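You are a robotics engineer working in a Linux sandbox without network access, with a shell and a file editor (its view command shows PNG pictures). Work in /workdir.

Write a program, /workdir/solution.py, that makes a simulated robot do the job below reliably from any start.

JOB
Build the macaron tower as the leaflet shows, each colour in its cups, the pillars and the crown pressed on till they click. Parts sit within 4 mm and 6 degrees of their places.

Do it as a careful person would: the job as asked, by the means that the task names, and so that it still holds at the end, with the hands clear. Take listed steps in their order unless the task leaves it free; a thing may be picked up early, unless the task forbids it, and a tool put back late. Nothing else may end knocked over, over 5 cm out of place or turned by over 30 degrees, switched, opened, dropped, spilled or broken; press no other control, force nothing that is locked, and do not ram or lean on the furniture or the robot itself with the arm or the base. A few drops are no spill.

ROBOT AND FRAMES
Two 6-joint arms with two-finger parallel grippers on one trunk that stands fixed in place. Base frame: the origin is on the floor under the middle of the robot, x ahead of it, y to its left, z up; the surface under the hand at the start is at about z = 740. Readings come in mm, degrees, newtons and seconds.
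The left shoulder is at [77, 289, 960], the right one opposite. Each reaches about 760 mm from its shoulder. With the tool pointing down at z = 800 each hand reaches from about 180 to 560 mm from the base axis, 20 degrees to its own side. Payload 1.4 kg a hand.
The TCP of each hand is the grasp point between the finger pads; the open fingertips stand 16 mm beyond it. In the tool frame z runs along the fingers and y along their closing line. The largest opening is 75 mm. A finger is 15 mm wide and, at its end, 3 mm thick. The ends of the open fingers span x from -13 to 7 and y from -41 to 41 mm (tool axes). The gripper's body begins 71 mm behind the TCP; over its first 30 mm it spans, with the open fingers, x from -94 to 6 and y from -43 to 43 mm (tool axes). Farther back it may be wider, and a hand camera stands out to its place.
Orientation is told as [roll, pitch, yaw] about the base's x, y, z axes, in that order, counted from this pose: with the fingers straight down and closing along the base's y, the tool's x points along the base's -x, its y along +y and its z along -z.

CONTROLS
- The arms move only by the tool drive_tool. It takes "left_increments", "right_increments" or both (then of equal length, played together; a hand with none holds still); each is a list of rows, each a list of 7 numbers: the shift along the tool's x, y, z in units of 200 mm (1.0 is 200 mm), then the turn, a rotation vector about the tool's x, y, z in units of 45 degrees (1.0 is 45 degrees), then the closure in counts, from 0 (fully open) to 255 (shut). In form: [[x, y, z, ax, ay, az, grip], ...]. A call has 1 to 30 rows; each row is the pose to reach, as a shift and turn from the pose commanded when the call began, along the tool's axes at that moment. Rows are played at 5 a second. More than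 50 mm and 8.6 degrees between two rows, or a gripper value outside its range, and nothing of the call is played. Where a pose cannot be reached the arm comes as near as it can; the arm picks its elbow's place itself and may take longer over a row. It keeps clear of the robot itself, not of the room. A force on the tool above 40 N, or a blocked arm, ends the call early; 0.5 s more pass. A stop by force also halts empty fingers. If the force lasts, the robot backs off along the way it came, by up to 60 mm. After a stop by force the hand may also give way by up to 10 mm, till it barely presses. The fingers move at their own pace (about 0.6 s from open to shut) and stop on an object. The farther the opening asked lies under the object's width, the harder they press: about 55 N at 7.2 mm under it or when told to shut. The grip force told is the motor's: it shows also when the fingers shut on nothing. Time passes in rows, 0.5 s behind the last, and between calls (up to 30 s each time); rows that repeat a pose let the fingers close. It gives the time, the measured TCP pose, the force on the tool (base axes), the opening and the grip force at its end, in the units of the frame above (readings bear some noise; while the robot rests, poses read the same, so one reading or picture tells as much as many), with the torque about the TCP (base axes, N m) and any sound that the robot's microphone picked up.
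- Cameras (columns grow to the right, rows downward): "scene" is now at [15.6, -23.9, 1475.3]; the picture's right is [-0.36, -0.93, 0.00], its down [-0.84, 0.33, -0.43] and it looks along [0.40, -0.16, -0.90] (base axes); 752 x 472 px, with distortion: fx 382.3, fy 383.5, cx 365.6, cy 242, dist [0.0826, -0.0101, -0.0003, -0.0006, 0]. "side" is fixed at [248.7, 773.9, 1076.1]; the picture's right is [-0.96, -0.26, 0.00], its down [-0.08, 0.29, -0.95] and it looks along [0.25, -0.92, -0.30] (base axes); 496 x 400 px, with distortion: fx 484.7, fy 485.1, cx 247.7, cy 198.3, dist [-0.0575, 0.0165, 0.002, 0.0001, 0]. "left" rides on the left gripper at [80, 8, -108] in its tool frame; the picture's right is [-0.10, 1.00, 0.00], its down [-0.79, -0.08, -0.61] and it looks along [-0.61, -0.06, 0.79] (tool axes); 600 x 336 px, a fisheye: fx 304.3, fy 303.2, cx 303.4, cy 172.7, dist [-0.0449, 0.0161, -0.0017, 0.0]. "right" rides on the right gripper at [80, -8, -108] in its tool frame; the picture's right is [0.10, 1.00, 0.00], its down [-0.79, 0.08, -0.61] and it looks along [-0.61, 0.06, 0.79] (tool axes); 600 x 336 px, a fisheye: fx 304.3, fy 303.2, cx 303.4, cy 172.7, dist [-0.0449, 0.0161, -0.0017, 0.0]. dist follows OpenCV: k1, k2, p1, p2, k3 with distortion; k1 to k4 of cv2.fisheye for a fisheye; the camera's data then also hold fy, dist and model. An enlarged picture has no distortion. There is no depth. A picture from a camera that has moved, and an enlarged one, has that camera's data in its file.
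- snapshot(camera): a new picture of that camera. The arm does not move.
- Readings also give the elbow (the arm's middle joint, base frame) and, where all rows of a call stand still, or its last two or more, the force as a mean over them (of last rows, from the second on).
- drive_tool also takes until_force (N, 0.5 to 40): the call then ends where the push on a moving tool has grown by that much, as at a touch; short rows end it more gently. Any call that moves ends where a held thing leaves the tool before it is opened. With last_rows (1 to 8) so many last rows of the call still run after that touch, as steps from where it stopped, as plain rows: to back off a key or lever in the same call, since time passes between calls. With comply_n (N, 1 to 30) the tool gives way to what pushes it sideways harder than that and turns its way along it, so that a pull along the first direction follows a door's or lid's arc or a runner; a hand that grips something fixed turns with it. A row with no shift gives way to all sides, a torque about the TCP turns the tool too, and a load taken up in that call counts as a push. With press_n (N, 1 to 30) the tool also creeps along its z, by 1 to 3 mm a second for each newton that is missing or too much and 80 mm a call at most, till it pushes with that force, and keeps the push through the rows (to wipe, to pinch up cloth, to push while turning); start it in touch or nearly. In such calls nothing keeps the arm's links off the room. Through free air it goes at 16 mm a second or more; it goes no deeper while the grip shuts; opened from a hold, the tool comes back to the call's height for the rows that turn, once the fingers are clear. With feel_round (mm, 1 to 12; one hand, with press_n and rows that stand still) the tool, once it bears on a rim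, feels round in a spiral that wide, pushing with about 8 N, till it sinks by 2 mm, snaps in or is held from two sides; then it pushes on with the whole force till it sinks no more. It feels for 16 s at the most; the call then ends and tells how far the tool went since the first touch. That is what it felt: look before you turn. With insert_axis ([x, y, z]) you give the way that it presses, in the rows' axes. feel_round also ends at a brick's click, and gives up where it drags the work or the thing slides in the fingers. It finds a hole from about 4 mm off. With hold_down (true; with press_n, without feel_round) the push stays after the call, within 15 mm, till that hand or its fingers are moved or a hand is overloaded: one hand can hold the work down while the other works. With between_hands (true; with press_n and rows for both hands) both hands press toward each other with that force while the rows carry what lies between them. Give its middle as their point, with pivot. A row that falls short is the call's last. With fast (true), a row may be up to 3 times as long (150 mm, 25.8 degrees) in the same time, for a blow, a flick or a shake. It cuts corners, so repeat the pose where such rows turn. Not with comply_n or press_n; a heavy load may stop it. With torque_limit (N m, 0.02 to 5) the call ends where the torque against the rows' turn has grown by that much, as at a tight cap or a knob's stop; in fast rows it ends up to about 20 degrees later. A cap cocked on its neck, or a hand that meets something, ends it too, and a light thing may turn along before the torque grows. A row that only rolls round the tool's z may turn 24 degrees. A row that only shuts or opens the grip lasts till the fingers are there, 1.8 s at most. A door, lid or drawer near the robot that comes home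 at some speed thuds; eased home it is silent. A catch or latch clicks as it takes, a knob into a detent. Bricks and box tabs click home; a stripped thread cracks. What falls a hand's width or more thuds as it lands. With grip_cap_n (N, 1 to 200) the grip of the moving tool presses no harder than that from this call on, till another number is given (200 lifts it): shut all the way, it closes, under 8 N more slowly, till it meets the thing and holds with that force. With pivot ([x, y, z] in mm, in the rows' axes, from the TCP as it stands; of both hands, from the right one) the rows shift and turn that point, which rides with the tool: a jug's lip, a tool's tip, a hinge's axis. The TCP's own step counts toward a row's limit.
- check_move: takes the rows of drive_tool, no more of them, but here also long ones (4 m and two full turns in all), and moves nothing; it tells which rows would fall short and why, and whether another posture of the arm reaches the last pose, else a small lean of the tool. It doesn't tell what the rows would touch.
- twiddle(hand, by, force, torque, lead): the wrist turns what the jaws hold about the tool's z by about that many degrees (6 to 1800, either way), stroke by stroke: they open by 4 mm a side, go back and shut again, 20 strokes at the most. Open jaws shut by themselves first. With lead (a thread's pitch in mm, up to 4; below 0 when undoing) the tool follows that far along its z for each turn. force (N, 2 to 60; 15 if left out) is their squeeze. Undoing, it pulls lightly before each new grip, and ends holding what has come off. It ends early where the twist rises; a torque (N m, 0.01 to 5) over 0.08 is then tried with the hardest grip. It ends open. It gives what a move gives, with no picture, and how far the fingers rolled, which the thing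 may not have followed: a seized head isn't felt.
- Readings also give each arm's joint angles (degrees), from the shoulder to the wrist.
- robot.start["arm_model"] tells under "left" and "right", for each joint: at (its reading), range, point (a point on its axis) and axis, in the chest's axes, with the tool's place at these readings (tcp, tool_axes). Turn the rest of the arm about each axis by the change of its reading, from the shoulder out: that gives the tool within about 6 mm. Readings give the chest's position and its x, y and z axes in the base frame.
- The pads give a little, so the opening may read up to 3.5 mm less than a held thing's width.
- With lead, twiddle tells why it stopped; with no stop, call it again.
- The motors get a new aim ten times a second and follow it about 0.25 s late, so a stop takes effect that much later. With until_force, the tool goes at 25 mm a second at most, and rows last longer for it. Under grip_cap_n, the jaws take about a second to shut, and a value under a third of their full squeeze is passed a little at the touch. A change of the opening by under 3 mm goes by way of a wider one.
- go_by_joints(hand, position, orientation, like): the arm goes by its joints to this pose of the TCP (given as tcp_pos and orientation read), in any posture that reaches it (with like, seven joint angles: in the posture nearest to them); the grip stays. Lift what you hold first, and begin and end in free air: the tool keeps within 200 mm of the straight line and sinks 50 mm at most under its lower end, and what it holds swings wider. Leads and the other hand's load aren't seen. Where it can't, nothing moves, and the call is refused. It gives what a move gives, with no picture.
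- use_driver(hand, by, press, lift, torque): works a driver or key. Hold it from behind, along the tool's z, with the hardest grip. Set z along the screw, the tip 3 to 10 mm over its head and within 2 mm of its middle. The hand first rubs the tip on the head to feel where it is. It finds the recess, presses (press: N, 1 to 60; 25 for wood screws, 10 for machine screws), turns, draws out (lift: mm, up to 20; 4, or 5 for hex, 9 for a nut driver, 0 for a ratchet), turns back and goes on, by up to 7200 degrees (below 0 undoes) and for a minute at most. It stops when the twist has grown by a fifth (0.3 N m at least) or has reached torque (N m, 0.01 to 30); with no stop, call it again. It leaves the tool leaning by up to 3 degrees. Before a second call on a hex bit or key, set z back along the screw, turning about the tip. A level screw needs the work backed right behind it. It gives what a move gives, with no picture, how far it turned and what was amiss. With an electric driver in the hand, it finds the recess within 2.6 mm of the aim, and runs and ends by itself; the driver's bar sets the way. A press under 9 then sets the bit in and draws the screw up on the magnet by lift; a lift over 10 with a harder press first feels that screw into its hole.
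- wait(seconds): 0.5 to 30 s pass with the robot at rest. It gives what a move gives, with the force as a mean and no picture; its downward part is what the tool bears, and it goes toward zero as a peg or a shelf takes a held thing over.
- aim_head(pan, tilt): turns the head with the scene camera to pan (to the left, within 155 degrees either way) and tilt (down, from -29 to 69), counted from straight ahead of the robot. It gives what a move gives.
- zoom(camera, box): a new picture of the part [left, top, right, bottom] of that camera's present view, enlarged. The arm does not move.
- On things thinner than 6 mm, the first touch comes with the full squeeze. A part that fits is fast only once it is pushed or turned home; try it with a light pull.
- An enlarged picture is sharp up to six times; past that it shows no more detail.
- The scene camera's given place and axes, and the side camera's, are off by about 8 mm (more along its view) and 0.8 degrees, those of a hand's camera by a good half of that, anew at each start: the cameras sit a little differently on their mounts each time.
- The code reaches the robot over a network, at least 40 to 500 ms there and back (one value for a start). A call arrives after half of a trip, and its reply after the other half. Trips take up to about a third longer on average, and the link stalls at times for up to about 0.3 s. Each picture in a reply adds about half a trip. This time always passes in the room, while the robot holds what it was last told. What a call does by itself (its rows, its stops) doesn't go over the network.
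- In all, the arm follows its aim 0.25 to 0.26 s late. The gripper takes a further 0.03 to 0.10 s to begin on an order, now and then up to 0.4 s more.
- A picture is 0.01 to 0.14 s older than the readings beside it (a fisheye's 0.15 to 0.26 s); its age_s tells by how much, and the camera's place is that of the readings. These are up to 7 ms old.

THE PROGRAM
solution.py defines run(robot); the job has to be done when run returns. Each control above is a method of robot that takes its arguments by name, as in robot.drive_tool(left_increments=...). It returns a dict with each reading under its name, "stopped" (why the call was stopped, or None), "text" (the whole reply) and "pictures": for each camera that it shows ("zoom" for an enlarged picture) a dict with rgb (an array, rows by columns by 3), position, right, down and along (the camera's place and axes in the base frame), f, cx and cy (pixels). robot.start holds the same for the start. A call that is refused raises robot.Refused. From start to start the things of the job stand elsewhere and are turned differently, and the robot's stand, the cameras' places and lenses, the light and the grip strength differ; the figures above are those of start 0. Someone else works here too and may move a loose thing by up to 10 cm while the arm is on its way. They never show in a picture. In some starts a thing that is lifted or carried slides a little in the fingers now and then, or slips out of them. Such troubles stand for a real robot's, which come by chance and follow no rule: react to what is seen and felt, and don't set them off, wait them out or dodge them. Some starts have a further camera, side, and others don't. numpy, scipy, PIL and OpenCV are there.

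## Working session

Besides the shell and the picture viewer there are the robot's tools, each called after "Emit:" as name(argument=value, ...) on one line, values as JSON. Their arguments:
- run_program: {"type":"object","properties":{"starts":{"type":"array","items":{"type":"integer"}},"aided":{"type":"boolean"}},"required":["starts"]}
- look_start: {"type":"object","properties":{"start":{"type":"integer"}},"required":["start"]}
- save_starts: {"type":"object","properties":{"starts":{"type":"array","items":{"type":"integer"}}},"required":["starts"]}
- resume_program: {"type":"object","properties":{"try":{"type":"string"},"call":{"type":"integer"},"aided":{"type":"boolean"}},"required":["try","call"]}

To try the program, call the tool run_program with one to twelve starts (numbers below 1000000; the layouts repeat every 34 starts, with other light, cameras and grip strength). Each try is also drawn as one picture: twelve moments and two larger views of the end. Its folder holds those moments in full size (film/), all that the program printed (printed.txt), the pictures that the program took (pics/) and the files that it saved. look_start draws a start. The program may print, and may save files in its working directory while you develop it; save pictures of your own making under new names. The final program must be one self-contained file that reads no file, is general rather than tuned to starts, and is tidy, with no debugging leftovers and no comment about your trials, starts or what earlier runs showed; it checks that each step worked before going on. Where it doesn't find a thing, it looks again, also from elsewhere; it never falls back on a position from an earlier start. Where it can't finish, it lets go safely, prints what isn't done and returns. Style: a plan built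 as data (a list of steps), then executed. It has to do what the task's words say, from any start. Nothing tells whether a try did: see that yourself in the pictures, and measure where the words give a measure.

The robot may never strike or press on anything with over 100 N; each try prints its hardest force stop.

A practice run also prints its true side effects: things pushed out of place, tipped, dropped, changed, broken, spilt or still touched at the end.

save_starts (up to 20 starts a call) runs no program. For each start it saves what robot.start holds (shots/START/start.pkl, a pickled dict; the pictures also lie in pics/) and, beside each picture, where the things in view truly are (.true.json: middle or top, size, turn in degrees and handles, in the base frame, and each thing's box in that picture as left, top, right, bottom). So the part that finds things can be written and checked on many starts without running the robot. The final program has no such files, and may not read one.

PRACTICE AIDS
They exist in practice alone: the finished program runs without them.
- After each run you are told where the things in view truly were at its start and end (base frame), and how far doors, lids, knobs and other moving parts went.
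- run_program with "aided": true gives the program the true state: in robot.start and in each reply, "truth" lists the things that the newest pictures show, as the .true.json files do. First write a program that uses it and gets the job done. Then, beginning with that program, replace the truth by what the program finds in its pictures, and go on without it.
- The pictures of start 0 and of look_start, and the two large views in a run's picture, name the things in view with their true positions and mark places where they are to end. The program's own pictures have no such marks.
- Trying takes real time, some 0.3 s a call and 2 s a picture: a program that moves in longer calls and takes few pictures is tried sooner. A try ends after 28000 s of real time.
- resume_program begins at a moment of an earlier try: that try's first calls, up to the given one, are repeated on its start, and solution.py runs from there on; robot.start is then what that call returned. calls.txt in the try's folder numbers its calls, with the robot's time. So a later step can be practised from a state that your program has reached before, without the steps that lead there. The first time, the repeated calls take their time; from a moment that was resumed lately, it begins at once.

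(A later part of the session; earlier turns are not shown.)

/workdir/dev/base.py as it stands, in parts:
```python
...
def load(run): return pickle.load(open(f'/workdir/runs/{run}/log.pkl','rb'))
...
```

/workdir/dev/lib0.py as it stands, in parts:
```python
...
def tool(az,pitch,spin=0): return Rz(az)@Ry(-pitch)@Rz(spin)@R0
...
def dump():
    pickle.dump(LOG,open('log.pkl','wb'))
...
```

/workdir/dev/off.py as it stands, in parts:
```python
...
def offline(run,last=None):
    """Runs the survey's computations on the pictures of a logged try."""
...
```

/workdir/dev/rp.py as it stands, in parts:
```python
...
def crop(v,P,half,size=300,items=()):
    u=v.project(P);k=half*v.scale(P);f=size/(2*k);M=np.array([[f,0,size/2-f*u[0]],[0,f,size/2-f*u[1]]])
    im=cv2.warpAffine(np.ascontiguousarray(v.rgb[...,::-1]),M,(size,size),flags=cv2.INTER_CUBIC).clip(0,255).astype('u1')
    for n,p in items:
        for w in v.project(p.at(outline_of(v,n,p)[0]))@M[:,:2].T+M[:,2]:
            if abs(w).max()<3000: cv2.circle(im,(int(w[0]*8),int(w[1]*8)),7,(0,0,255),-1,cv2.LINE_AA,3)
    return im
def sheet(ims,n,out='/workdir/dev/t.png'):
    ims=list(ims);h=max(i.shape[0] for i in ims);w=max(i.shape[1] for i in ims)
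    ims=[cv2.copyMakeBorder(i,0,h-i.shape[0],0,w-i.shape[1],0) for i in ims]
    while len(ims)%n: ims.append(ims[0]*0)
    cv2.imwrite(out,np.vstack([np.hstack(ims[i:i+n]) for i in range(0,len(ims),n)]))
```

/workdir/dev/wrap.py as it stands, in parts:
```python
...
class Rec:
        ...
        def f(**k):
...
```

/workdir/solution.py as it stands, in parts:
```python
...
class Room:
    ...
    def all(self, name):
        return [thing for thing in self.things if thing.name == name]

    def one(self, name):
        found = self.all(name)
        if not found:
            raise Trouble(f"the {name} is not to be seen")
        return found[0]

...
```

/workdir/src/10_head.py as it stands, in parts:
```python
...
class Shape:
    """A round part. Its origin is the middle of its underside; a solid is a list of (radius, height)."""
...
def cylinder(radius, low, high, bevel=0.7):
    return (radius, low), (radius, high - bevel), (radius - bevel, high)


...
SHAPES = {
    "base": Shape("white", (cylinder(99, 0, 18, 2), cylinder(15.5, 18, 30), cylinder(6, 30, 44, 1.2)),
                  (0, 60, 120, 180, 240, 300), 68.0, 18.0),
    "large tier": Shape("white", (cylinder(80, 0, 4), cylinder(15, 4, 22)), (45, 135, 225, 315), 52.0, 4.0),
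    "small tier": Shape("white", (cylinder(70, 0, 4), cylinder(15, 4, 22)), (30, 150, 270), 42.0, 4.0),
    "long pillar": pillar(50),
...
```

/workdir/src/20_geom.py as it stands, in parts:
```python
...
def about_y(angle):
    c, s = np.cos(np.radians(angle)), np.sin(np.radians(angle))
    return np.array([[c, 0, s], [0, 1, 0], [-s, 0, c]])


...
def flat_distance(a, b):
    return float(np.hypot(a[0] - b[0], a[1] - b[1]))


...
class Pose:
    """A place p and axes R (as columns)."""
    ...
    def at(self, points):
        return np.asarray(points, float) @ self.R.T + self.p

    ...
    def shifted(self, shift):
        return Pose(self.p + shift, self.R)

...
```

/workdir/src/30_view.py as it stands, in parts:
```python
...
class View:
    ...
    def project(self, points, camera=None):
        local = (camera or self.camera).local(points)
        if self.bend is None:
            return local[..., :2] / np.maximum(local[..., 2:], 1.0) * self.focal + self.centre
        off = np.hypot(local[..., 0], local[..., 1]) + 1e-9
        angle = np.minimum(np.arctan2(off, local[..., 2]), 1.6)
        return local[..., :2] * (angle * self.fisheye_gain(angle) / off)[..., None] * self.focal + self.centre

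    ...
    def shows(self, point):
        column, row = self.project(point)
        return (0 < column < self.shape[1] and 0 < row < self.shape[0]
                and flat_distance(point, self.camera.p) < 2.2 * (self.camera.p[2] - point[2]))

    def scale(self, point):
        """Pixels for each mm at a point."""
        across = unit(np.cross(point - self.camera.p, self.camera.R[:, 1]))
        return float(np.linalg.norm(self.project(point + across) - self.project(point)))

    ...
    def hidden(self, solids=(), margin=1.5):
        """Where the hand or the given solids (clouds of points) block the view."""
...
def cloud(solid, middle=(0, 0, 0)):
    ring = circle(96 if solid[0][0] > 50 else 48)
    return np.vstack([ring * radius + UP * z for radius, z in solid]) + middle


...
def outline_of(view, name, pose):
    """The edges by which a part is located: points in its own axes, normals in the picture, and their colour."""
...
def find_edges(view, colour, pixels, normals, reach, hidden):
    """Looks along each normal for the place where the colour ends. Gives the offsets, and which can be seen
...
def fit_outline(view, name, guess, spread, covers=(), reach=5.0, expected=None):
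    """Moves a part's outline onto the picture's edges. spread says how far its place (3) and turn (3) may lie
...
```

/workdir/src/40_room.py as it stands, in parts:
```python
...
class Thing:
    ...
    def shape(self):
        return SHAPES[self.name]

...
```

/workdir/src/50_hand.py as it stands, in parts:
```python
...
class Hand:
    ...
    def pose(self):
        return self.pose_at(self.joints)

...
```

```bash
cd /workdir && cat src/60_survey.py; cat dev/wrap.py dev/base.py dev/rp.py dev/off.py dev/e5.py dev/ed.py dev/calls.py
```

```text
# ---------------------------------------------------------------------------------------------- getting to know the room

FINGER_BOX = [170, 60, 430, 320]
FIRST_LOOKS = ((250, -230, 1010, 0, 0), (300, -330, 1030, -10, 15), (230, -100, 1020, -20, 5))
SURVEY = {"right": ((310, -20), (330, -520), (560, -620)), "left": ((600, 90), (330, 100), (340, 290), (600, 290))}


def colour_cast(view):
    """How far the camera shifts tints, told by the table's."""
    samples, cast = view.tint[(view.value > 50) & (view.hidden() == 0)] - TINT["table"], np.zeros(2)
    for width in (0.17, 0.1, 0.06, 0.06):
        near = samples[np.linalg.norm(samples - cast, axis=1) < width]
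        cast = np.median(near, axis=0) if len(near) else cast
    return cast


def sight_base(view):
    for guess in plate_guesses(view, "base"):
        fit = fit_outline(view, "base", guess, [30, 30, 30, 9, 9, 9], reach=5.0)
        if fit.share > 0.7 and fit.seen > 0.4:
            return fit
    return None


def sightings_of(room, views):
    """Each thing's place in each view that shows it well."""
    for view, thing in itertools.product(views, room.things):
        if view.shows(thing.pose.p):
            spread = [30, 30, 30, 9, 9, 9] if thing.shape.colour == "white" else [30, 30, 30, 1, 1, 1]
            fit = fit_outline(view, thing.name, thing.pose, spread, room.covers(view, thing.pose.p, [thing]), 8.0)
            if fit.share > 0.7 and fit.seen > 0.5:
                yield view, thing, fit


def calibrate(room, sightings, views):
    """Fits the arms' errors and the things' places so that all sightings agree and show things standing level."""
    hands = list({view.hand.name: view.hand for view, _, _ in sightings}.values())
    things = list({id(thing): thing for _, thing, _ in sightings}.values())
    size = len(ERRORS_LIKELY)
    data = []
    for view, thing, fit in sightings:
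        white = thing.shape.colour == "white"
        floor = [0.7, 0.7, 0.7, 0.2, 0.2, 0.15] if white else [1, 1, 1, 2, 2, 90]
        doubt = np.linalg.inv(fit.information + 1e-4 * np.eye(6)) + np.diag(floor) ** 2
        sight = unit(fit.pose.p - view.camera.p)
        doubt[:3, :3] += np.outer(sight, sight) * (0.004 if white else 0.03) ** 2 * np.sum((fit.pose.p - view.camera.p) ** 2)
        data.append((view, thing, view.tool.inverse() @ fit.pose, np.linalg.inv(np.linalg.cholesky(doubt))))
    for width in (30, 6, 3, 3):
        slopes = {}
        for view in views:
            view.place()
            nudged = (true_pose(view.hand.name, view.joints, view.hand.errors + way) for way in 0.01 * np.eye(size))
            slopes[id(view)] = np.array([view.tool.change_to(pose) for pose in nudged]).T / 0.01
        spread = np.r_[np.tile(ERRORS_SPREAD, len(hands)), np.tile([100, 100, 100, 100], len(things))]
        spread[size * len(hands) + 2::4] = [1.5 if thing.name in FLAVOURS else 0.3 for thing in things]
        matrix = [np.diag(1 / spread)]
        misses = [np.r_[np.concatenate([ERRORS_LIKELY - hand.errors for hand in hands]),
                        np.ravel([[0, 0, room.ground(t.pose.p) - t.pose.p[2], 0] for t in things])] / spread]
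        for view, thing, relative, weight in data:
            pose, slope = view.tool @ relative, slopes[id(view)]
            yaw = pose.yaw - wrap(pose.yaw - thing.pose.yaw, 360 / max(len(thing.shape.cups), 1))
            miss = weight @ pose.change_to(Pose(thing.pose.p, about_z(yaw)))
            row = np.zeros((6, len(spread)))
            first = size * hands.index(view.hand)
            row[:, first:first + size] = slope
            row[:3, first:first + size] += np.cross(np.radians(slope[3:].T), pose.p - view.tool.p).T
            row[[0, 1, 2, 5], size * len(hands) + 4 * things.index(thing) + np.arange(4)] = -1
            trust = (1 + miss @ miss / width ** 2) ** -0.5
            matrix.append(trust * weight @ row)
            misses.append(trust * miss)
        change = np.linalg.lstsq(np.vstack(matrix), np.concatenate(misses), rcond=None)[0]
        for index, hand in enumerate(hands):
            hand.errors = hand.errors + change[size * index:size * (index + 1)]
        for thing, (x, y, z, yaw) in zip(things, change[size * len(hands):].reshape(-1, 4)):
            thing.pose = thing.pose.nudged([x, y, z, 0, 0, yaw])
    for view in views:
        view.place()


def viewpoints(hand, point, distances, rolls=(0,), pitches=(0, 12, 25), margin=30):
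    """Free poses from which the hand sees a point, with their joint angles."""
    bearing, clear = heading(point - SHOULDER[hand.name]), hand.clearance()
    for distance, pitch, roll, swing in itertools.product(distances, pitches, rolls, (0, 25, -25)):
        pose = hand.pose_to_see(point, distance, tool_axes(bearing + swing, pitch, roll))
        q = hand.joints_for(pose, 8.0)
        if q is not None and q[2] > 35 and pose.p[0] > 190 and clear(q) > margin:
            yield pose, q


def look_at(hand, point, distances=(380, 320, 450, 540), rolls=(0, 45, -45, 90, -90)):
    """Takes a picture of a point from wherever the hand can get to; None where it cannot."""
    for roll in rolls:
        for pose, _ in viewpoints(hand, point, distances, (roll,)):
            hand.travel(pose)
            return hand.look()
    return None


def prepare(hand, sightings, views):
    """Calibrates a hand's camera and, by sightings of the base, its arm."""
    room = hand.room
    if room.things:
        poses = [pose for pose, _ in viewpoints(hand, room.one("base").pose.p, (400, 460, 540), pitches=(15, 30, 40))]
    else:
        poses = [Pose([x, y, z], tool_axes(bearing, pitch)) for x, y, z, bearing, pitch in FIRST_LOOKS]
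    for index, pose in enumerate(poses[:5]):
        hand.travel(pose)
        if index == 0:
            hand.mount, error = fit_mount(hand.look(FINGER_BOX), hand.mount)
            if error > 2:
                raise Trouble(f"the {hand.name} camera does not show the fingers")
        view = hand.look()
        hand.cast = hand.cast + colour_cast(view)
        view.balance(hand.cast)
        views.append(view)
        fit = sight_base(view)
        if fit:
            break
    else:
        raise Trouble("the base is not to be seen")
    if not room.things:
        room.things.append(Thing("base", Pose([*fit.pose.p[:2], TABLE], about_z(fit.pose.yaw))))
        room.leaflet = Pose([fit.pose.p[0] + 90, 0, TABLE])
    base = room.one("base")
    sightings.append((view, base, fit))
    calibrate(room, sightings, views)
    options = list(viewpoints(hand, base.pose.p, (260, 330, 400, 480), (-85, -45, 0, 45, 85), (-12, 5, 22, 38)))
    visited = [view.joints]
    for _ in range(min(len(options), 5)):
        visited.append(max((q for _, q in options), key=lambda q: min(
            np.linalg.norm((q - other) * [1.5, 1, 1, 1, 1.5, 0.4]) for other in visited)))
    for q in sorted(visited[1:], key=lambda q: q[5]):
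        hand.check(hand.follow(hand.route(q)))
        views.append(hand.look())
        fit = sight_base(views[-1])
        if fit:
            sightings.append((views[-1], base, fit))
    calibrate(room, sightings, views)


def survey(room, hands):
    """Calibrates both hands and finds everything on the table."""
    sightings, views = [], []
    hands["left"].park()
    for hand in hands["right"], hands["left"]:
        prepare(hand, sightings, views)
        views += filter(None, [look_at(hand, np.array([x, y, TABLE])) for x, y in SURVEY[hand.name]])
        hand.park()
    for _ in range(2):
        find_furniture(room, views)
        find_missing(room, views)
        calibrate(room, list(sightings_of(room, views)), views)
    find_furniture(room, views)
    room.unexplored_top = TABLE
    return views




# ---- dev wrapper: logs replies, can replay an earlier try
import pickle, time, traceback, json, glob, os
np.set_printoptions(precision=1, suppress=True, linewidth=200)
class Rec:
    def __init__(s, robot, replay=None, upto=10**9):
        s.robot = robot; s.log = []; s.old = []; s.Refused = getattr(robot, 'Refused', type('R', (Exception,), {})); s.upto = upto
        if replay:
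            s.old = pickle.load(open(f'/workdir/runs/{replay}/log.pkl', 'rb')); s.start = s.old[0]['r']
        else: s.start = robot.start
        s.log.append(dict(c='start', r=s.pack(s.start))); s.t0 = time.time(); s.inrobot = 0; s.truth = s.start.get('truth')
    def pack(s, r):
        r = dict(r); r['pictures'] = {k: {**p, 'rgb': p['rgb'] if isinstance(p['rgb'], bytes) else cv2.imencode('.png', p['rgb'])[1].tobytes()} for k, p in (r.get('pictures') or {}).items()}; return r
    def __getattr__(s, c):
        def f(**k):
            n = len(s.log); t = time.time()
            if n < len(s.old) and n <= s.upto:
                assert s.old[n]['c'] == c, (n, c, s.old[n]['c'])
                s.log.append(s.old[n]); r = dict(s.old[n]['r'])
                r['pictures'] = {a: {**p, 'rgb': cv2.imdecode(np.frombuffer(p['rgb'], 'u1'), 1)} for a, p in r['pictures'].items()}
            else:
                if s.robot is None: raise SystemExit('replay over')
                r = getattr(s.robot, c)(**k); s.log.append(dict(c=c, k=k, r=s.pack(r)))
            s.inrobot += time.time() - t
            if r.get('truth'): s.truth = r['truth']
            return r
        return f
    def save(s):
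        pickle.dump(s.log, open('log.pkl', 'wb')); print('calls', len(s.log), 'wall %.0f in robot %.0f' % (time.time() - s.t0, s.inrobot))
REC = None
def note(*a): print(f'[{len(REC.log)-1 if REC else 0}]', *a, file=NOTES, flush=True)
import sys
NOTES = sys.stdout
def setup(robot):
    room, readings = Room(), dict(robot.start)
    hands = {name: Hand(robot, name, readings, room) for name in SIDE}
    hands['left'].other, hands['right'].other = hands['right'], hands['left']
    return room, hands
def wrapped(main, replay=None, upto=10**9):
    def run(robot):
        global REC, NOTES
        REC = Rec(robot, replay, upto); NOTES = open('notes.txt', 'w')
        try: main(REC)
        except Exception: traceback.print_exc(file=sys.stdout)
        finally: REC.save()
    return run
import glob,pickle,json,sys
exec("".join(open(f).read() for f in sorted(glob.glob("/workdir/src/*.py"))+["/workdir/dev/wrap.py"]))
np.set_printoptions(precision=2,suppress=True,linewidth=200)
def load(run): return pickle.load(open(f'/workdir/runs/{run}/log.pkl','rb'))
def truth(s):
    T={}
    for f in glob.glob(f'/workdir/shots/{s%34}/pics/*.true.json'):
        for t in json.load(open(f))['things']: T[(t['name'],tuple(t['centre']))]=t
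    return [(n.replace(' display macaron','').replace('tower ',''),Pose([*c[:2],t['foot_top_z'][0]],about_z(t['yaw']))) for (n,c),t in T.items()]
def readpose(l,h): return Pose(l[h+'_tcp_pos'],Rotation.from_euler('xyz',l[h+'_orientation'],degrees=True).as_matrix()@TOOL_DOWN)
def pic(e): return list(e['r']['pictures'].values())[0]
def draw(view,items,im=None):
    im=view.rgb[...,::-1].astype('u1').copy() if im is None else im
    for n,p in items:
        P,N=outline_of(view,n,p)
        for u in view.project(p.at(P)):
            if abs(u).max()<3000: cv2.circle(im,(int(u[0]*8),int(u[1]*8)),7,(0,0,255),-1,cv2.LINE_AA,3)
    return im
exec(open('/workdir/dev/base.py').read())
def replay(run,tail,upto=10**9):
    global REC
    g=globals();exec(open(tail).read(),g);REC=Rec(None,run,upto)
    try: return g['main'](REC)
    except (SystemExit,Trouble,AssertionError) as e:
        tb=e.__traceback__;L={}
        while tb:
            for k,v in tb.tb_frame.f_locals.items(): L.setdefault(k,v)
            tb=tb.tb_next
        print('ended:',repr(e));return L
def crop(v,P,half,size=300,items=()):
    u=v.project(P);k=half*v.scale(P);f=size/(2*k);M=np.array([[f,0,size/2-f*u[0]],[0,f,size/2-f*u[1]]])
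    im=cv2.warpAffine(np.ascontiguousarray(v.rgb[...,::-1]),M,(size,size),flags=cv2.INTER_CUBIC).clip(0,255).astype('u1')
    for n,p in items:
        for w in v.project(p.at(outline_of(v,n,p)[0]))@M[:,:2].T+M[:,2]:
            if abs(w).max()<3000: cv2.circle(im,(int(w[0]*8),int(w[1]*8)),7,(0,0,255),-1,cv2.LINE_AA,3)
    return im
def sheet(ims,n,out='/workdir/dev/t.png'):
    ims=list(ims);h=max(i.shape[0] for i in ims);w=max(i.shape[1] for i in ims)
    ims=[cv2.copyMakeBorder(i,0,h-i.shape[0],0,w-i.shape[1],0) for i in ims]
    while len(ims)%n: ims.append(ims[0]*0)
    cv2.imwrite(out,np.vstack([np.hstack(ims[i:i+n]) for i in range(0,len(ims),n)]))
exec(open('/workdir/dev/rp.py').read())
def unpack(p): return {**p,'rgb':cv2.imdecode(np.frombuffer(p['rgb'],'u1'),1)} if isinstance(p['rgb'],bytes) else p
def offline(run,last=None):
    """Runs the survey's computations on the pictures of a logged try."""
    L=load(run);rd=dict(L[0]['r']);room=Room();H={h:Hand(None,h,rd,room) for h in SIDE};H['left'].other,H['right'].other=H['right'],H['left']
    views=[];shots=[];S=[];seen=set()
    for i,e in enumerate(L[1:],1):
        rd.update({k:v for k,v in e['r'].items() if k.startswith(('left_','right_'))})
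        if e['c'] in('zoom','snapshot'):
            h=e['k']['camera'];hand=H[h];v=View(unpack(list(e['r']['pictures'].values())[0]),hand);v.call=i
            if e['k'].get('box')==FINGER_BOX and h not in seen: hand.mount,err=fit_mount(v,hand.mount)
            elif e['c']=='snapshot' and (last is None or i<=last):
                if h not in seen: hand.cast=colour_cast(v);v.balance(hand.cast);seen.add(h)
                views.append(v);f=sight_base(v)
                if f:
                    if not room.things: room.things.append(Thing('base',Pose([*f.pose.p[:2],TABLE],about_z(f.pose.yaw))))
                    S.append((v,room.things[0],f));calibrate(room,S,views) if sum(s[0].hand is hand for s in S) in(1,5) else 0
            else: shots.append(v)
    calibrate(room,S,views)
    for _ in range(2):
        find_furniture(room,views);find_missing(room,views);S=list(sightings_of(room,views));calibrate(room,S,views)
    find_furniture(room,views);room.unexplored_top=TABLE
    for v in shots: v.place()
    return room,H,views,shots,S
def versus(room,s):
    T=truth(s);P=[(min((t for t in room.things if t.name==n),key=lambda t:flat_distance(t.pose.p,p.p)).pose.p,p.p,n) for n,p in T if room.all(n)]
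    A,B=np.array([p[0] for p in P]),np.array([p[1] for p in P])
    x=least_squares(lambda x:((A-A.mean(0))@about_z(x[2]).T+A.mean(0)+[x[0],x[1],0]-B)[:,:2].ravel(),np.zeros(3),loss='soft_l1')
    return x.x,x.fun.reshape(-1,2),[p[2] for p in P]
SHOTS=[]
def main(robot):
    room, hands = setup(robot)
    views = survey(room, hands)
    note({h: hands[h].errors for h in hands}); print('missing', dict(missing(room)))
    hand=hands['right']
    near=min((t for t in room.things if t.name in FLAVOURS),key=lambda t:flat_distance(t.pose.p,[350,-200]))
    for t in [t for t in room.things if t.name not in FLAVOURS]+[near]:
        point=t.pose.p+[0,0,t.shape.height/2]
        for pitches,rolls in (((0,10,20,30),(0,)),((35,45),(0,)),((20,35,10),(60,-60,30))):
            for pose,q in viewpoints(hand,point,(200,240,290) if t.shape.radius<50 else (230,280,330),rolls,pitches,15):
                hand.travel(pose); e=hand.pose.change_to(pose); hand.settle(pose); note(t.name,e,hand.pose.change_to(pose))
                SHOTS.append((t,hand.look([150,0,450,300]))); break
    pose=Pose([250,-100,1040],tool_axes(30,-30)); hand.travel(pose); SHOTS.append((None,hand.look()))
    pose=Pose([300,-100,1000],tool_axes(90,-10,10)); hand.travel(pose); SHOTS.append((None,hand.look()))
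    return room,hands,views
run = wrapped(main)

def sub(p,*pairs):
    p='/workdir/src/'+p;s=open(p).read()
    for a,b in pairs:
        assert a in s,(p,a)
        s=s.replace(a,b)
    open(p,'w').write(s)
def cut(p,a,b,new):
    p='/workdir/src/'+p;s=open(p).read();i=s.index(a);j=s.index(b,i+1) if b else len(s);open(p,'w').write(s[:i]+new+s[j:])
import pickle,sys,numpy as np
np.set_printoptions(precision=1,suppress=True,linewidth=220)
L=pickle.load(open(f'/workdir/runs/{sys.argv[1]}/log.pkl','rb'));a,b=int(sys.argv[2]),int(sys.argv[3])
for i,e in enumerate(L):
    if a<=i<=b:
        r=e['r'];k=e.get('k',{});h='left' if 'left_increments' in k or k.get('camera')=='left' else 'right'
        opts={x:y for x,y in k.items() if 'increments' not in x}
        extra=[l for l in r.get('text','').split('\n') if not l.startswith(('t:','left_','right_','chest','head','left j','right j'))]
        if e['c'] in('snapshot','zoom'): print(i,e['c'],h);continue
        print(i,e['c'],h,len(k.get(h+'_increments',[])),opts or '','t',r.get('t'),r.get(h+'_tcp_pos'),'q',np.array(r[h+'_joint angles'])[[0,1,3,4,5,6]],'F',r.get(h+'_contact_force'),'w',r.get(h+'_grip_width'),r.get(h+'_grasp_force'),*extra)
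```

```bash
cd /workdir; ls runs; ls shots/0 shots/0/pics; python3 -c "
import json
d=json.load(open('shots/0/pics/000_scene.true.json'))
print(d.keys())
for t in d['things']: print(t)
" | cut -c1-330
```

```text
003_start0
004_start0
005_start11
006_start0
007_start0
008_start0
009_start0
010_start0
010_start1
010_start4
011_start0
011_start31
012_start24
012_start31
shots/0:
pics
start.pkl

shots/0/pics:
000_left.json
000_left.png
000_left.true.json
000_right.json
000_right.png
000_right.true.json
000_scene.json
000_scene.png
000_scene.true.json
000_side.json
000_side.png
000_side.true.json
dict_keys(['time_s', 'things'])
{'name': 'tower base', 'centre': [411.0, -205.0, 762.0], 'size': [198.0, 198.0, 44.0], 'yaw': -93.0, 'tilt': 0, 'foot_top_z': [740.0, 784.0], 'box': [335, 172, 426, 253]}
{'name': 'large tier', 'centre': [350.0, -520.0, 751.0], 'size': [160.0, 160.0, 22.0], 'yaw': -10.0, 'tilt': 0, 'foot_top_z': [740.0, 762.0], 'box': [483, 159, 538, 220]}
{'name': 'small tier', 'centre': [588.0, -599.0, 751.0], 'size': [140.0, 140.0, 22.0], 'yaw': 65.0, 'tilt': 0, 'foot_top_z': [740.0, 762.0], 'box': [470, 86, 528, 127]}
{'name': 'pink display macaron', 'centre': [358.0, 138.0, 757.0], 'size': [41.0, 40.0, 26.0], 'yaw': -20.0, 'tilt': 0, 'foot_top_z': [744.0, 770.0], 'box': [218, 275, 241, 297]}
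{'name': 'yellow display macaron', 'centre': [569.0, 234.0, 753.0], 'size': [41.0, 40.0, 26.0], 'yaw': 107.0, 'tilt': 0, 'foot_top_z': [740.0, 766.0]}
{'name': 'pink display macaron', 'centre': [660.0, 197.0, 753.0], 'size': [41.0, 40.0, 26.0], 'yaw': 171.0, 'tilt': 0, 'foot_top_z': [740.0, 766.0]}
{'name': 'yellow display macaron', 'centre': [402.0, 30.0, 757.0], 'size': [41.0, 40.0, 26.0], 'yaw': -178.0, 'tilt': 0, 'foot_top_z': [744.0, 770.0], 'box': [266, 238, 288, 259]}
{'name': 'pink display macaron', 'centre': [438.0, -53.0, 753.0], 'size': [41.0, 40.0, 26.0], 'yaw': 47.0, 'tilt': 0, 'foot_top_z': [740.0, 766.0], 'box': [301, 212, 321, 232]}
{'name': 'yellow display macaron', 'centre': [687.0, 12.0, 753.0], 'size': [41.0, 40.0, 26.0], 'yaw': -34.0, 'tilt': 0, 'foot_top_z': [740.0, 766.0], 'box': [242, 137, 261, 155]}
{'name': 'green display macaron', 'centre': [424.0, 90.0, 757.0], 'size': [41.0, 40.0, 26.0], 'yaw': -164.0, 'tilt': 0, 'foot_top_z': [744.0, 770.0], 'box': [235, 239, 257, 260]}
{'name': 'brown display macaron', 'centre': [354.0, 276.0, 753.0], 'size': [41.0, 40.0, 26.0], 'yaw': 60.0, 'tilt': 0, 'foot_top_z': [740.0, 766.0], 'box': [144, 303, 170, 327]}
{'name': 'green display macaron', 'centre': [675.0, 103.0, 753.0], 'size': [41.0, 40.0, 26.0], 'yaw': -19.0, 'tilt': 0, 'foot_top_z': [740.0, 766.0], 'box': [204, 151, 225, 165]}
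{'name': 'brown display macaron', 'centre': [264.0, -95.0, 753.0], 'size': [41.0, 40.0, 26.0], 'yaw': 61.0, 'tilt': 0, 'foot_top_z': [740.0, 766.0], 'box': [347, 275, 368, 298]}
{'name': 'purple display macaron', 'centre': [271.0, 276.0, 753.0], 'size': [41.0, 40.0, 26.0], 'yaw': 70.0, 'tilt': 0, 'foot_top_z': [740.0, 766.0], 'box': [149, 344, 178, 370]}
{'name': 'purple display macaron', 'centre': [534.0, 23.0, 757.0], 'size': [41.0, 40.0, 26.0], 'yaw': 132.0, 'tilt': 0, 'foot_top_z': [744.0, 770.0], 'box': [253, 188, 274, 207]}
{'name': 'purple display macaron', 'centre': [536.0, 118.0, 757.0], 'size': [41.0, 40.0, 26.0], 'yaw': 45.0, 'tilt': 0, 'foot_top_z': [744.0, 770.0], 'box': [221, 200, 231, 220]}
```

View /workdir/dev/leaflet.png

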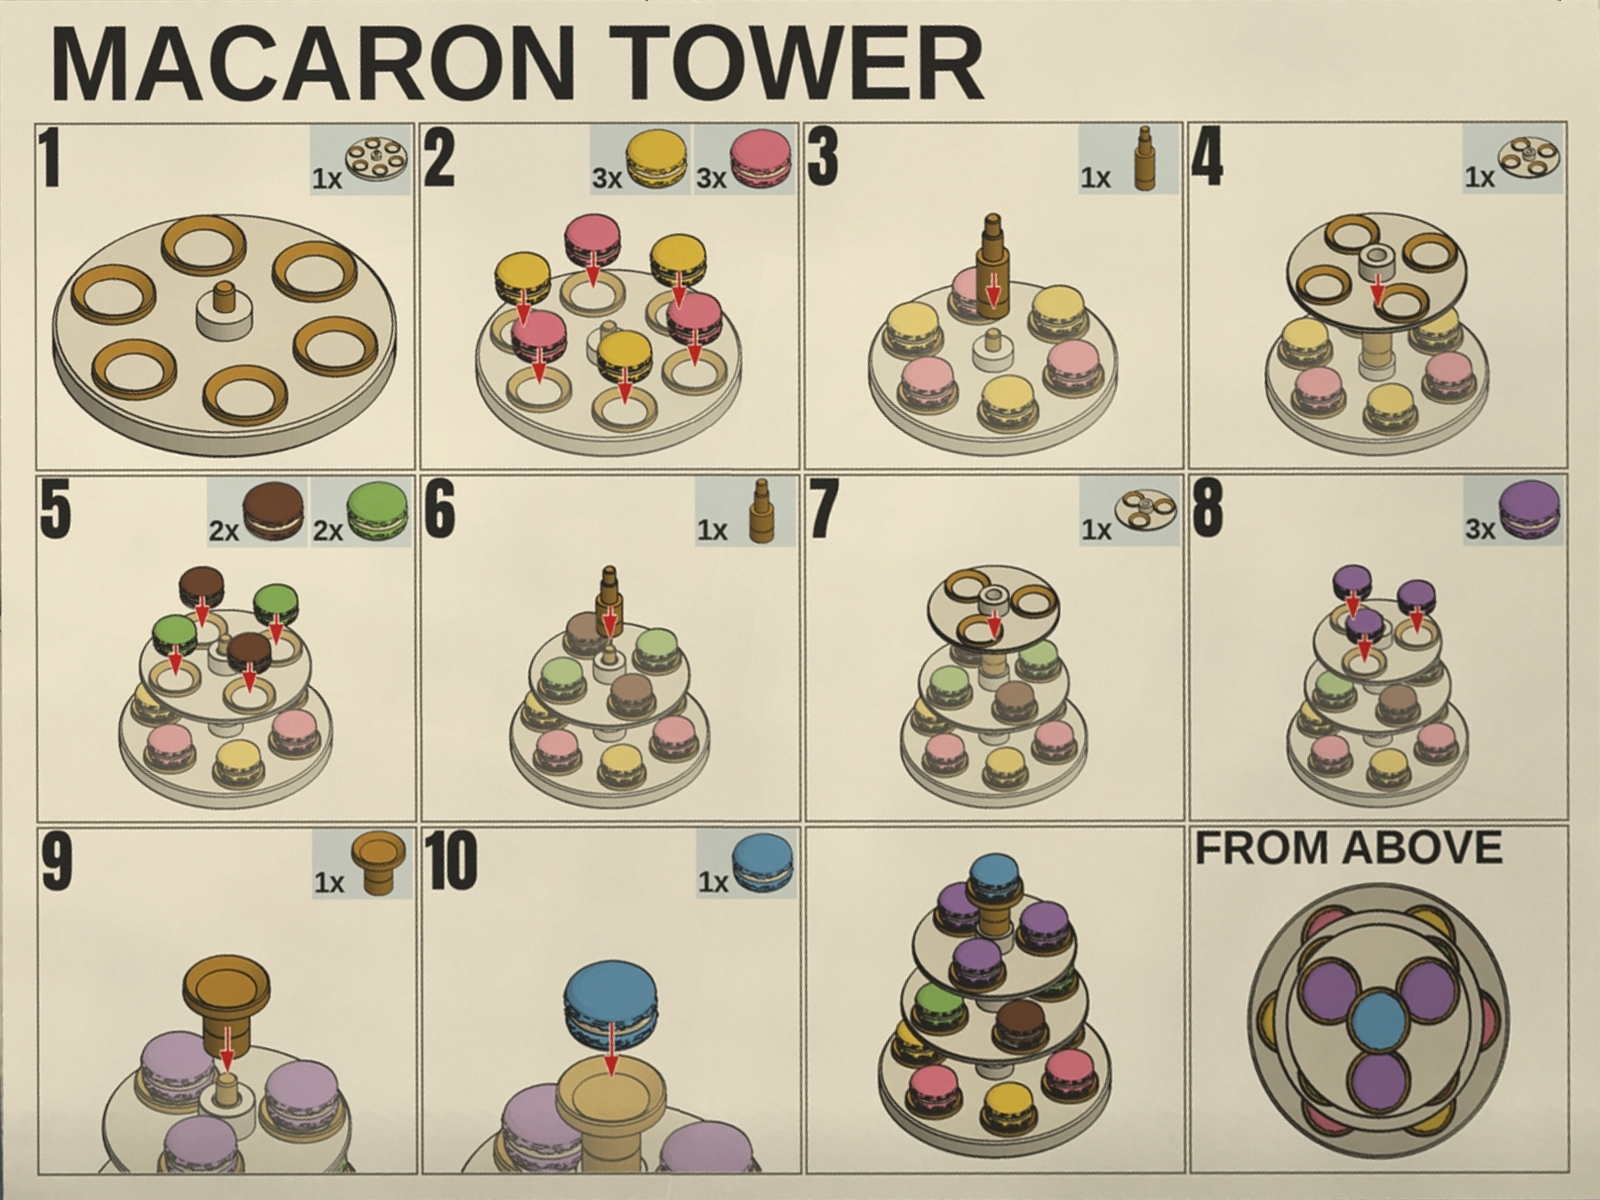

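View /workdir/start0/pics/000_scene.png

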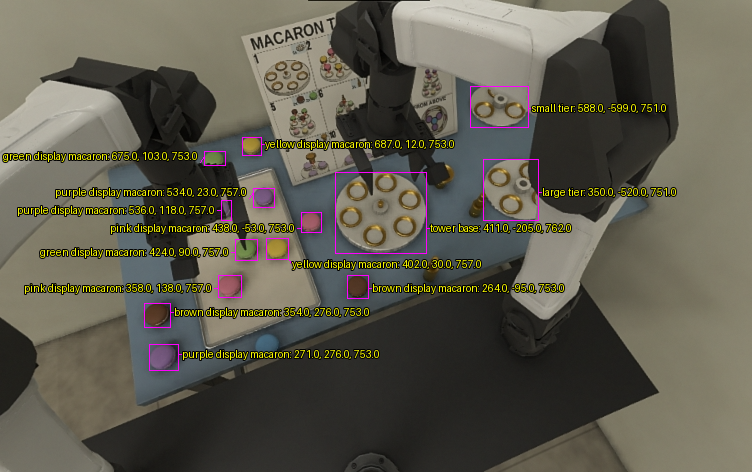

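```bash
cd /workdir && cat > dev/b1.py <<'E'
exec(open('/workdir/dev/off.py').read())
room,H,views,shots,S=offline('012_start31')
pickle.dump((room,H,views,shots),open('dev/c31.pkl','wb'))
print([(t.name,t.pose.p) for t in room.things if t.shape.colour=='gold'])
ims=[]
for v in shots:
    t=min(room.things,key=lambda t:np.linalg.norm(v.project(t.pose.p+[0,0,t.shape.height/2])-v.project(v.camera.p+200*about_y(0)[:,2]@v.tool.R.T@np.eye(3)*0+200*(v.tool.R@about_y(-22)[:,2]))))
    print(v.call,t.name,v.shape)
    if t.shape.colour!='white': ims.append(crop(v,t.pose.p+[0,0,t.shape.height/2],60,500,[(t.name,t.pose)]))
sheet(ims,3)
E
python3 dev/b1.py
```

```text
[('crown', array([ 314.4 , -418.86,  740.3 ])), ('short pillar', array([ 438.94, -244.51,  739.87]))]
54 base (600, 600)
57 base (600, 600)
60 large tier (600, 600)
65 large tier (600, 600)
70 large tier (600, 600)
75 small tier (600, 600)
77 small tier (600, 600)
82 small tier (600, 600)
87 crown (600, 600)
92 crown (600, 600)
97 crown (600, 600)
102 short pillar (600, 600)
106 short pillar (600, 600)
111 short pillar (600, 600)
114 purple (600, 600)
119 purple (600, 600)
121 purple (600, 600)
```

View /workdir/dev/t.png

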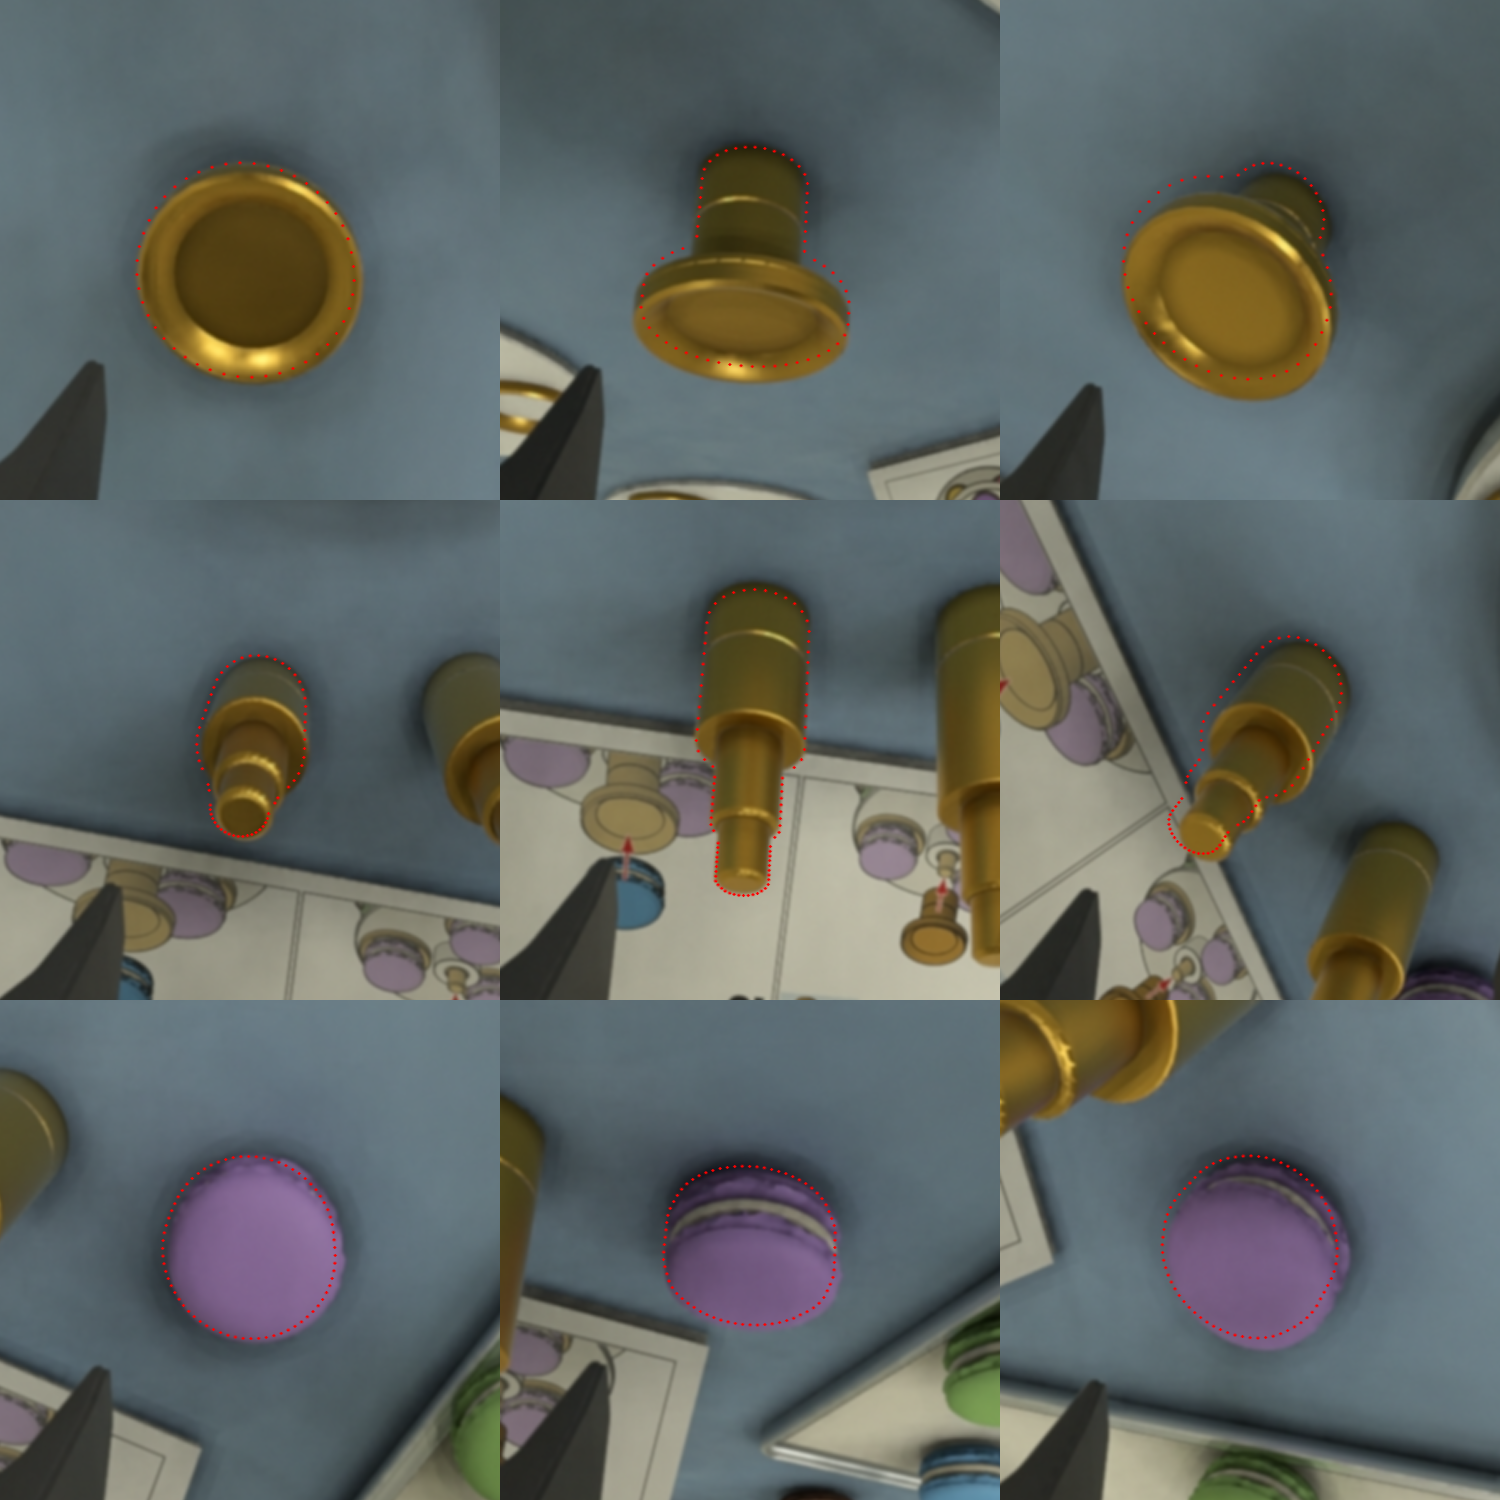

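```bash
cd /workdir && cat > dev/b2.py <<'E'
exec(open('/workdir/dev/off.py').read())
room,H,views,shots=pickle.load(open('dev/c31.pkl','rb'))
by={v.call:v for v in shots}
def fitshape(name,make,x0,vs,pose0,sig,colour=None):
    x=np.array(x0,float);poses=[pose0]*len(vs)
    for it,reach in enumerate((6,4,3,2,1.5,1.5)):
        SHAPES[name]=Shape(SHAPES[name].colour,make(x));data=[]
        for v,p in zip(vs,poses):
            P,N=outline_of(v,name,p);px=v.project(p.at(P))
            off,vis,ok=find_edges(v,SHAPES[name].colour,px,N,reach*v.scale(p.p),v.hidden())
            data.append((px[ok]+off[ok,None]*N[ok]))
        def res(y):
            out=[(y[:len(x)]-x0)/sig]
            for k,(v,E) in enumerate(zip(vs,data)):
                d=y[len(x)+3*k:len(x)+3*k+3];p=pose0.shifted(d)
                ds=[]
                for s in make(y[:len(x)]):
                    q=v.project(p.at(cloud(s)));a=np.linspace(0,2*np.pi,180,endpoint=False);D=np.c_[np.cos(a),np.sin(a)]
                    ds.append((E@D.T-(q@D.T).max(0)).max(1))
                out+=[np.min(ds,0)/v.scale(p.p)/0.6,d/1.5]
            return np.concatenate(out)
        y=least_squares(res,np.r_[x,np.ravel([p.p-pose0.p for p in poses])],loss='soft_l1',diff_step=None,x_scale=1.0).x
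        x=y[:len(x)];poses=[pose0.shifted(d) for d in y[len(x):].reshape(-1,3)]
    print(name,x,y[len(x):].reshape(-1,3).tolist().__repr__()[:0],y[len(x):],np.median(abs(res(y)))*.6)
    SHAPES[name]=Shape(SHAPES[name].colour,make(x))
    return [crop(v,p.p+[0,0,SHAPES[name].height/2],55,440,[(name,p)]) for v,p in zip(vs,poses)]
ims=fitshape('crown',lambda x:(cylinder(x[0],0,x[1]),((x[2],x[1]),(x[2],x[3]))),[13,34,24,42],[by[i] for i in(87,92,97)],room.one('crown').pose,3)
ims+=fitshape('short pillar',lambda x:(cylinder(x[0],0,x[1]),cylinder(x[2],x[1],x[3],1.2),cylinder(x[4],x[3],x[5],1.2)),[13,36,8,58,6,72],[by[i] for i in(102,106,111)],room.one('short pillar').pose,3)
t=min(room.all('purple'),key=lambda t:flat_distance(t.pose.p,[350,-200]))
ims+=fitshape('purple',lambda x:(((x[0],0),(x[1],2),(x[2],4.5),(x[3],8),(x[3],18),(x[2],21.5),(x[1],24),(x[0],26)),),[10,16.5,19.3,20.4],[by[i] for i in(114,119,121)],t.pose,3)
sheet(ims,3)
E
python3 dev/b2.py
```

```text
crown [12.61 36.56 24.15 42.83]  [ 0.19  1.18 -1.36 -1.5   0.55  0.29 -0.09  2.85  0.5 ] 0.12812206860492512
short pillar [12.64 37.75  7.71 59.58  5.71 73.3 ]  [ 0.23  1.1  -0.13 -1.88 -0.35 -0.87 -2.36  1.37  0.19] 0.12446955276269364
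purple [10.   17.02 19.87 20.9 ]  [-0.08  1.64 -0.73 -0.01  0.93  1.21 -2.31  1.24  1.43] 0.17648508805524243
```

View /workdir/dev/t.png

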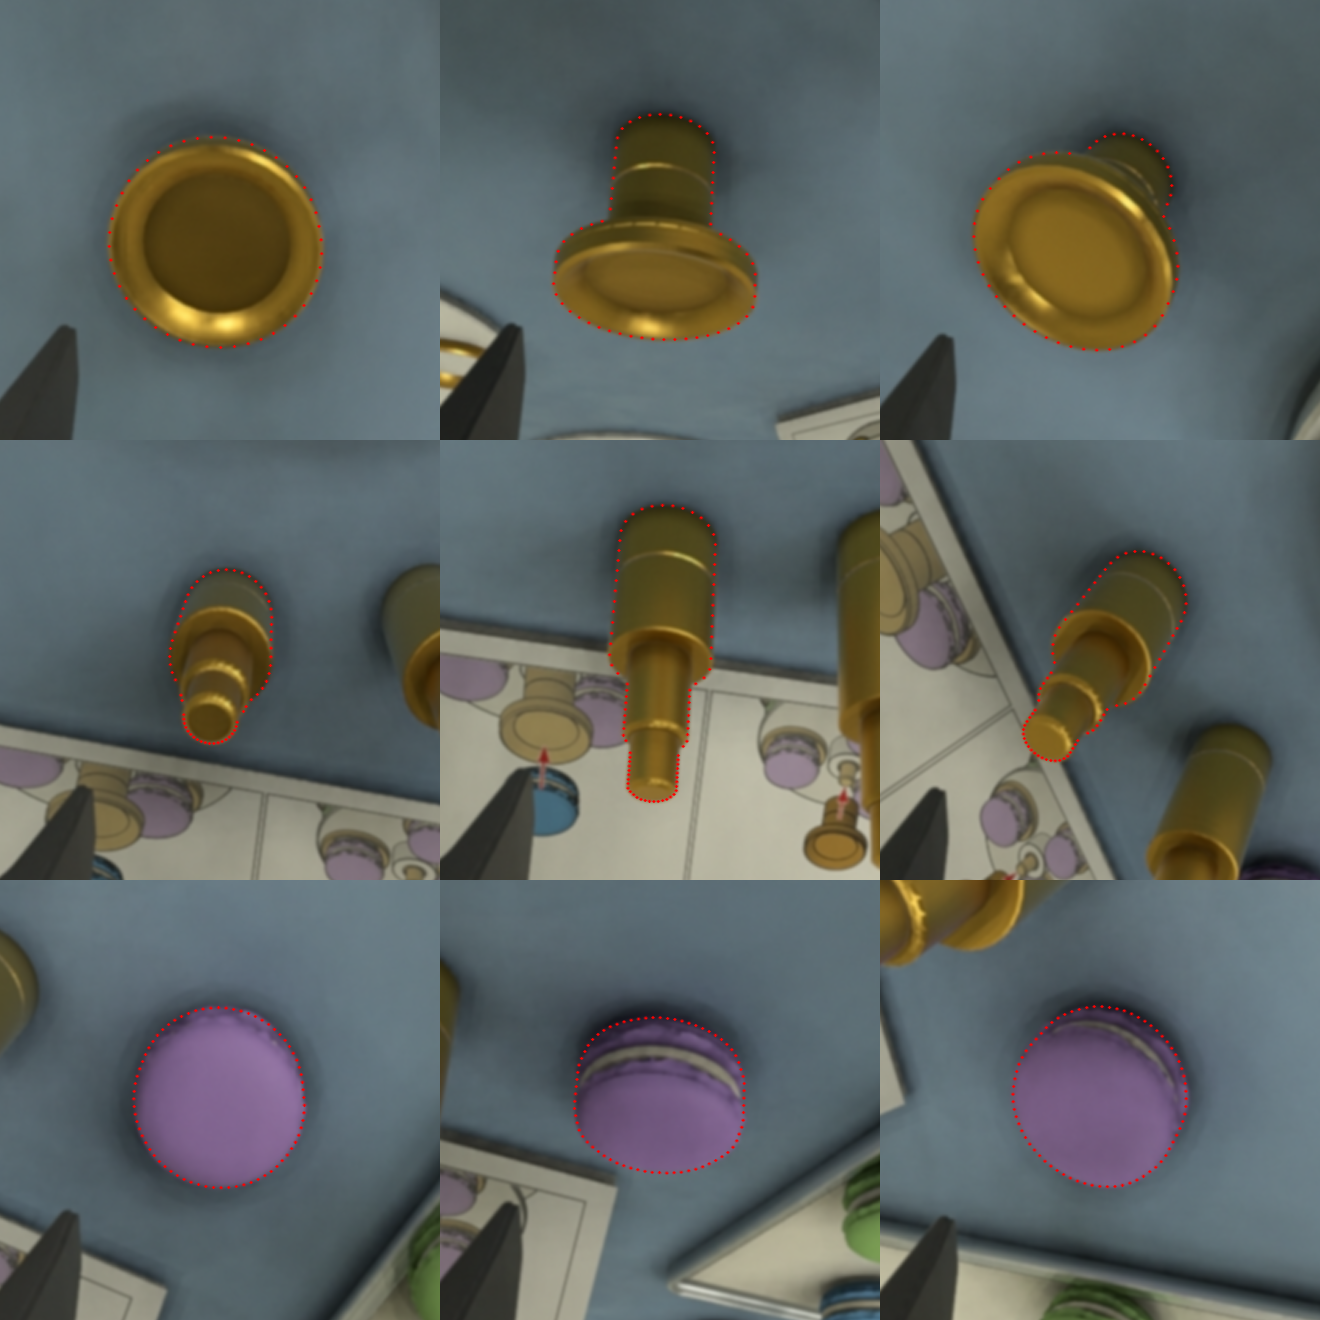

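```bash
cd /workdir && cat >> dev/b2.py <<'E'
v=by[111]
sp=room.one('short pillar').pose
# long pillar: start from its foot in view 106
best=None
for dx in range(-20,21,5):
  for dy in range(25,66,5):
    for sy in (1,-1):
      g=sp.shifted([dx,dy*sy,0]);f=fit_outline(v,'long pillar',g,[5,5,.5,.5,.5,1])
      if best is None or f.share*f.seen>best.share*best.seen: best=f
print(best.pose.p,best.share,best.seen)
p=Pose([*best.pose.p[:2],740])
vs=[by[i] for i in(102,106,111)]+[w for w in views if w.shows(p.p) and w.scale(p.p)>.8][:6]
ims=fitshape('long pillar',lambda x:(cylinder(12.7,0,x[0]),cylinder(7.7,x[0],x[0]+22,1.2),cylinder(5.7,x[0]+22,x[0]+35.6,1.2)),[50],vs,p,8)
sheet(ims,3)
E
python3 dev/b2.py | tail -2
```

```text
[ 424.99 -183.69  739.72] 0.7619047619047619 1.0
long pillar [53.62]  [ 0.61 -4.96 -0.33 -1.9  -5.61 -0.23 -1.7  -3.54 -0.56  0.13 -3.23 -2.66  3.2  -7.33 -5.06 -0.22 -6.49 -2.29] 0.18754962509354736
```

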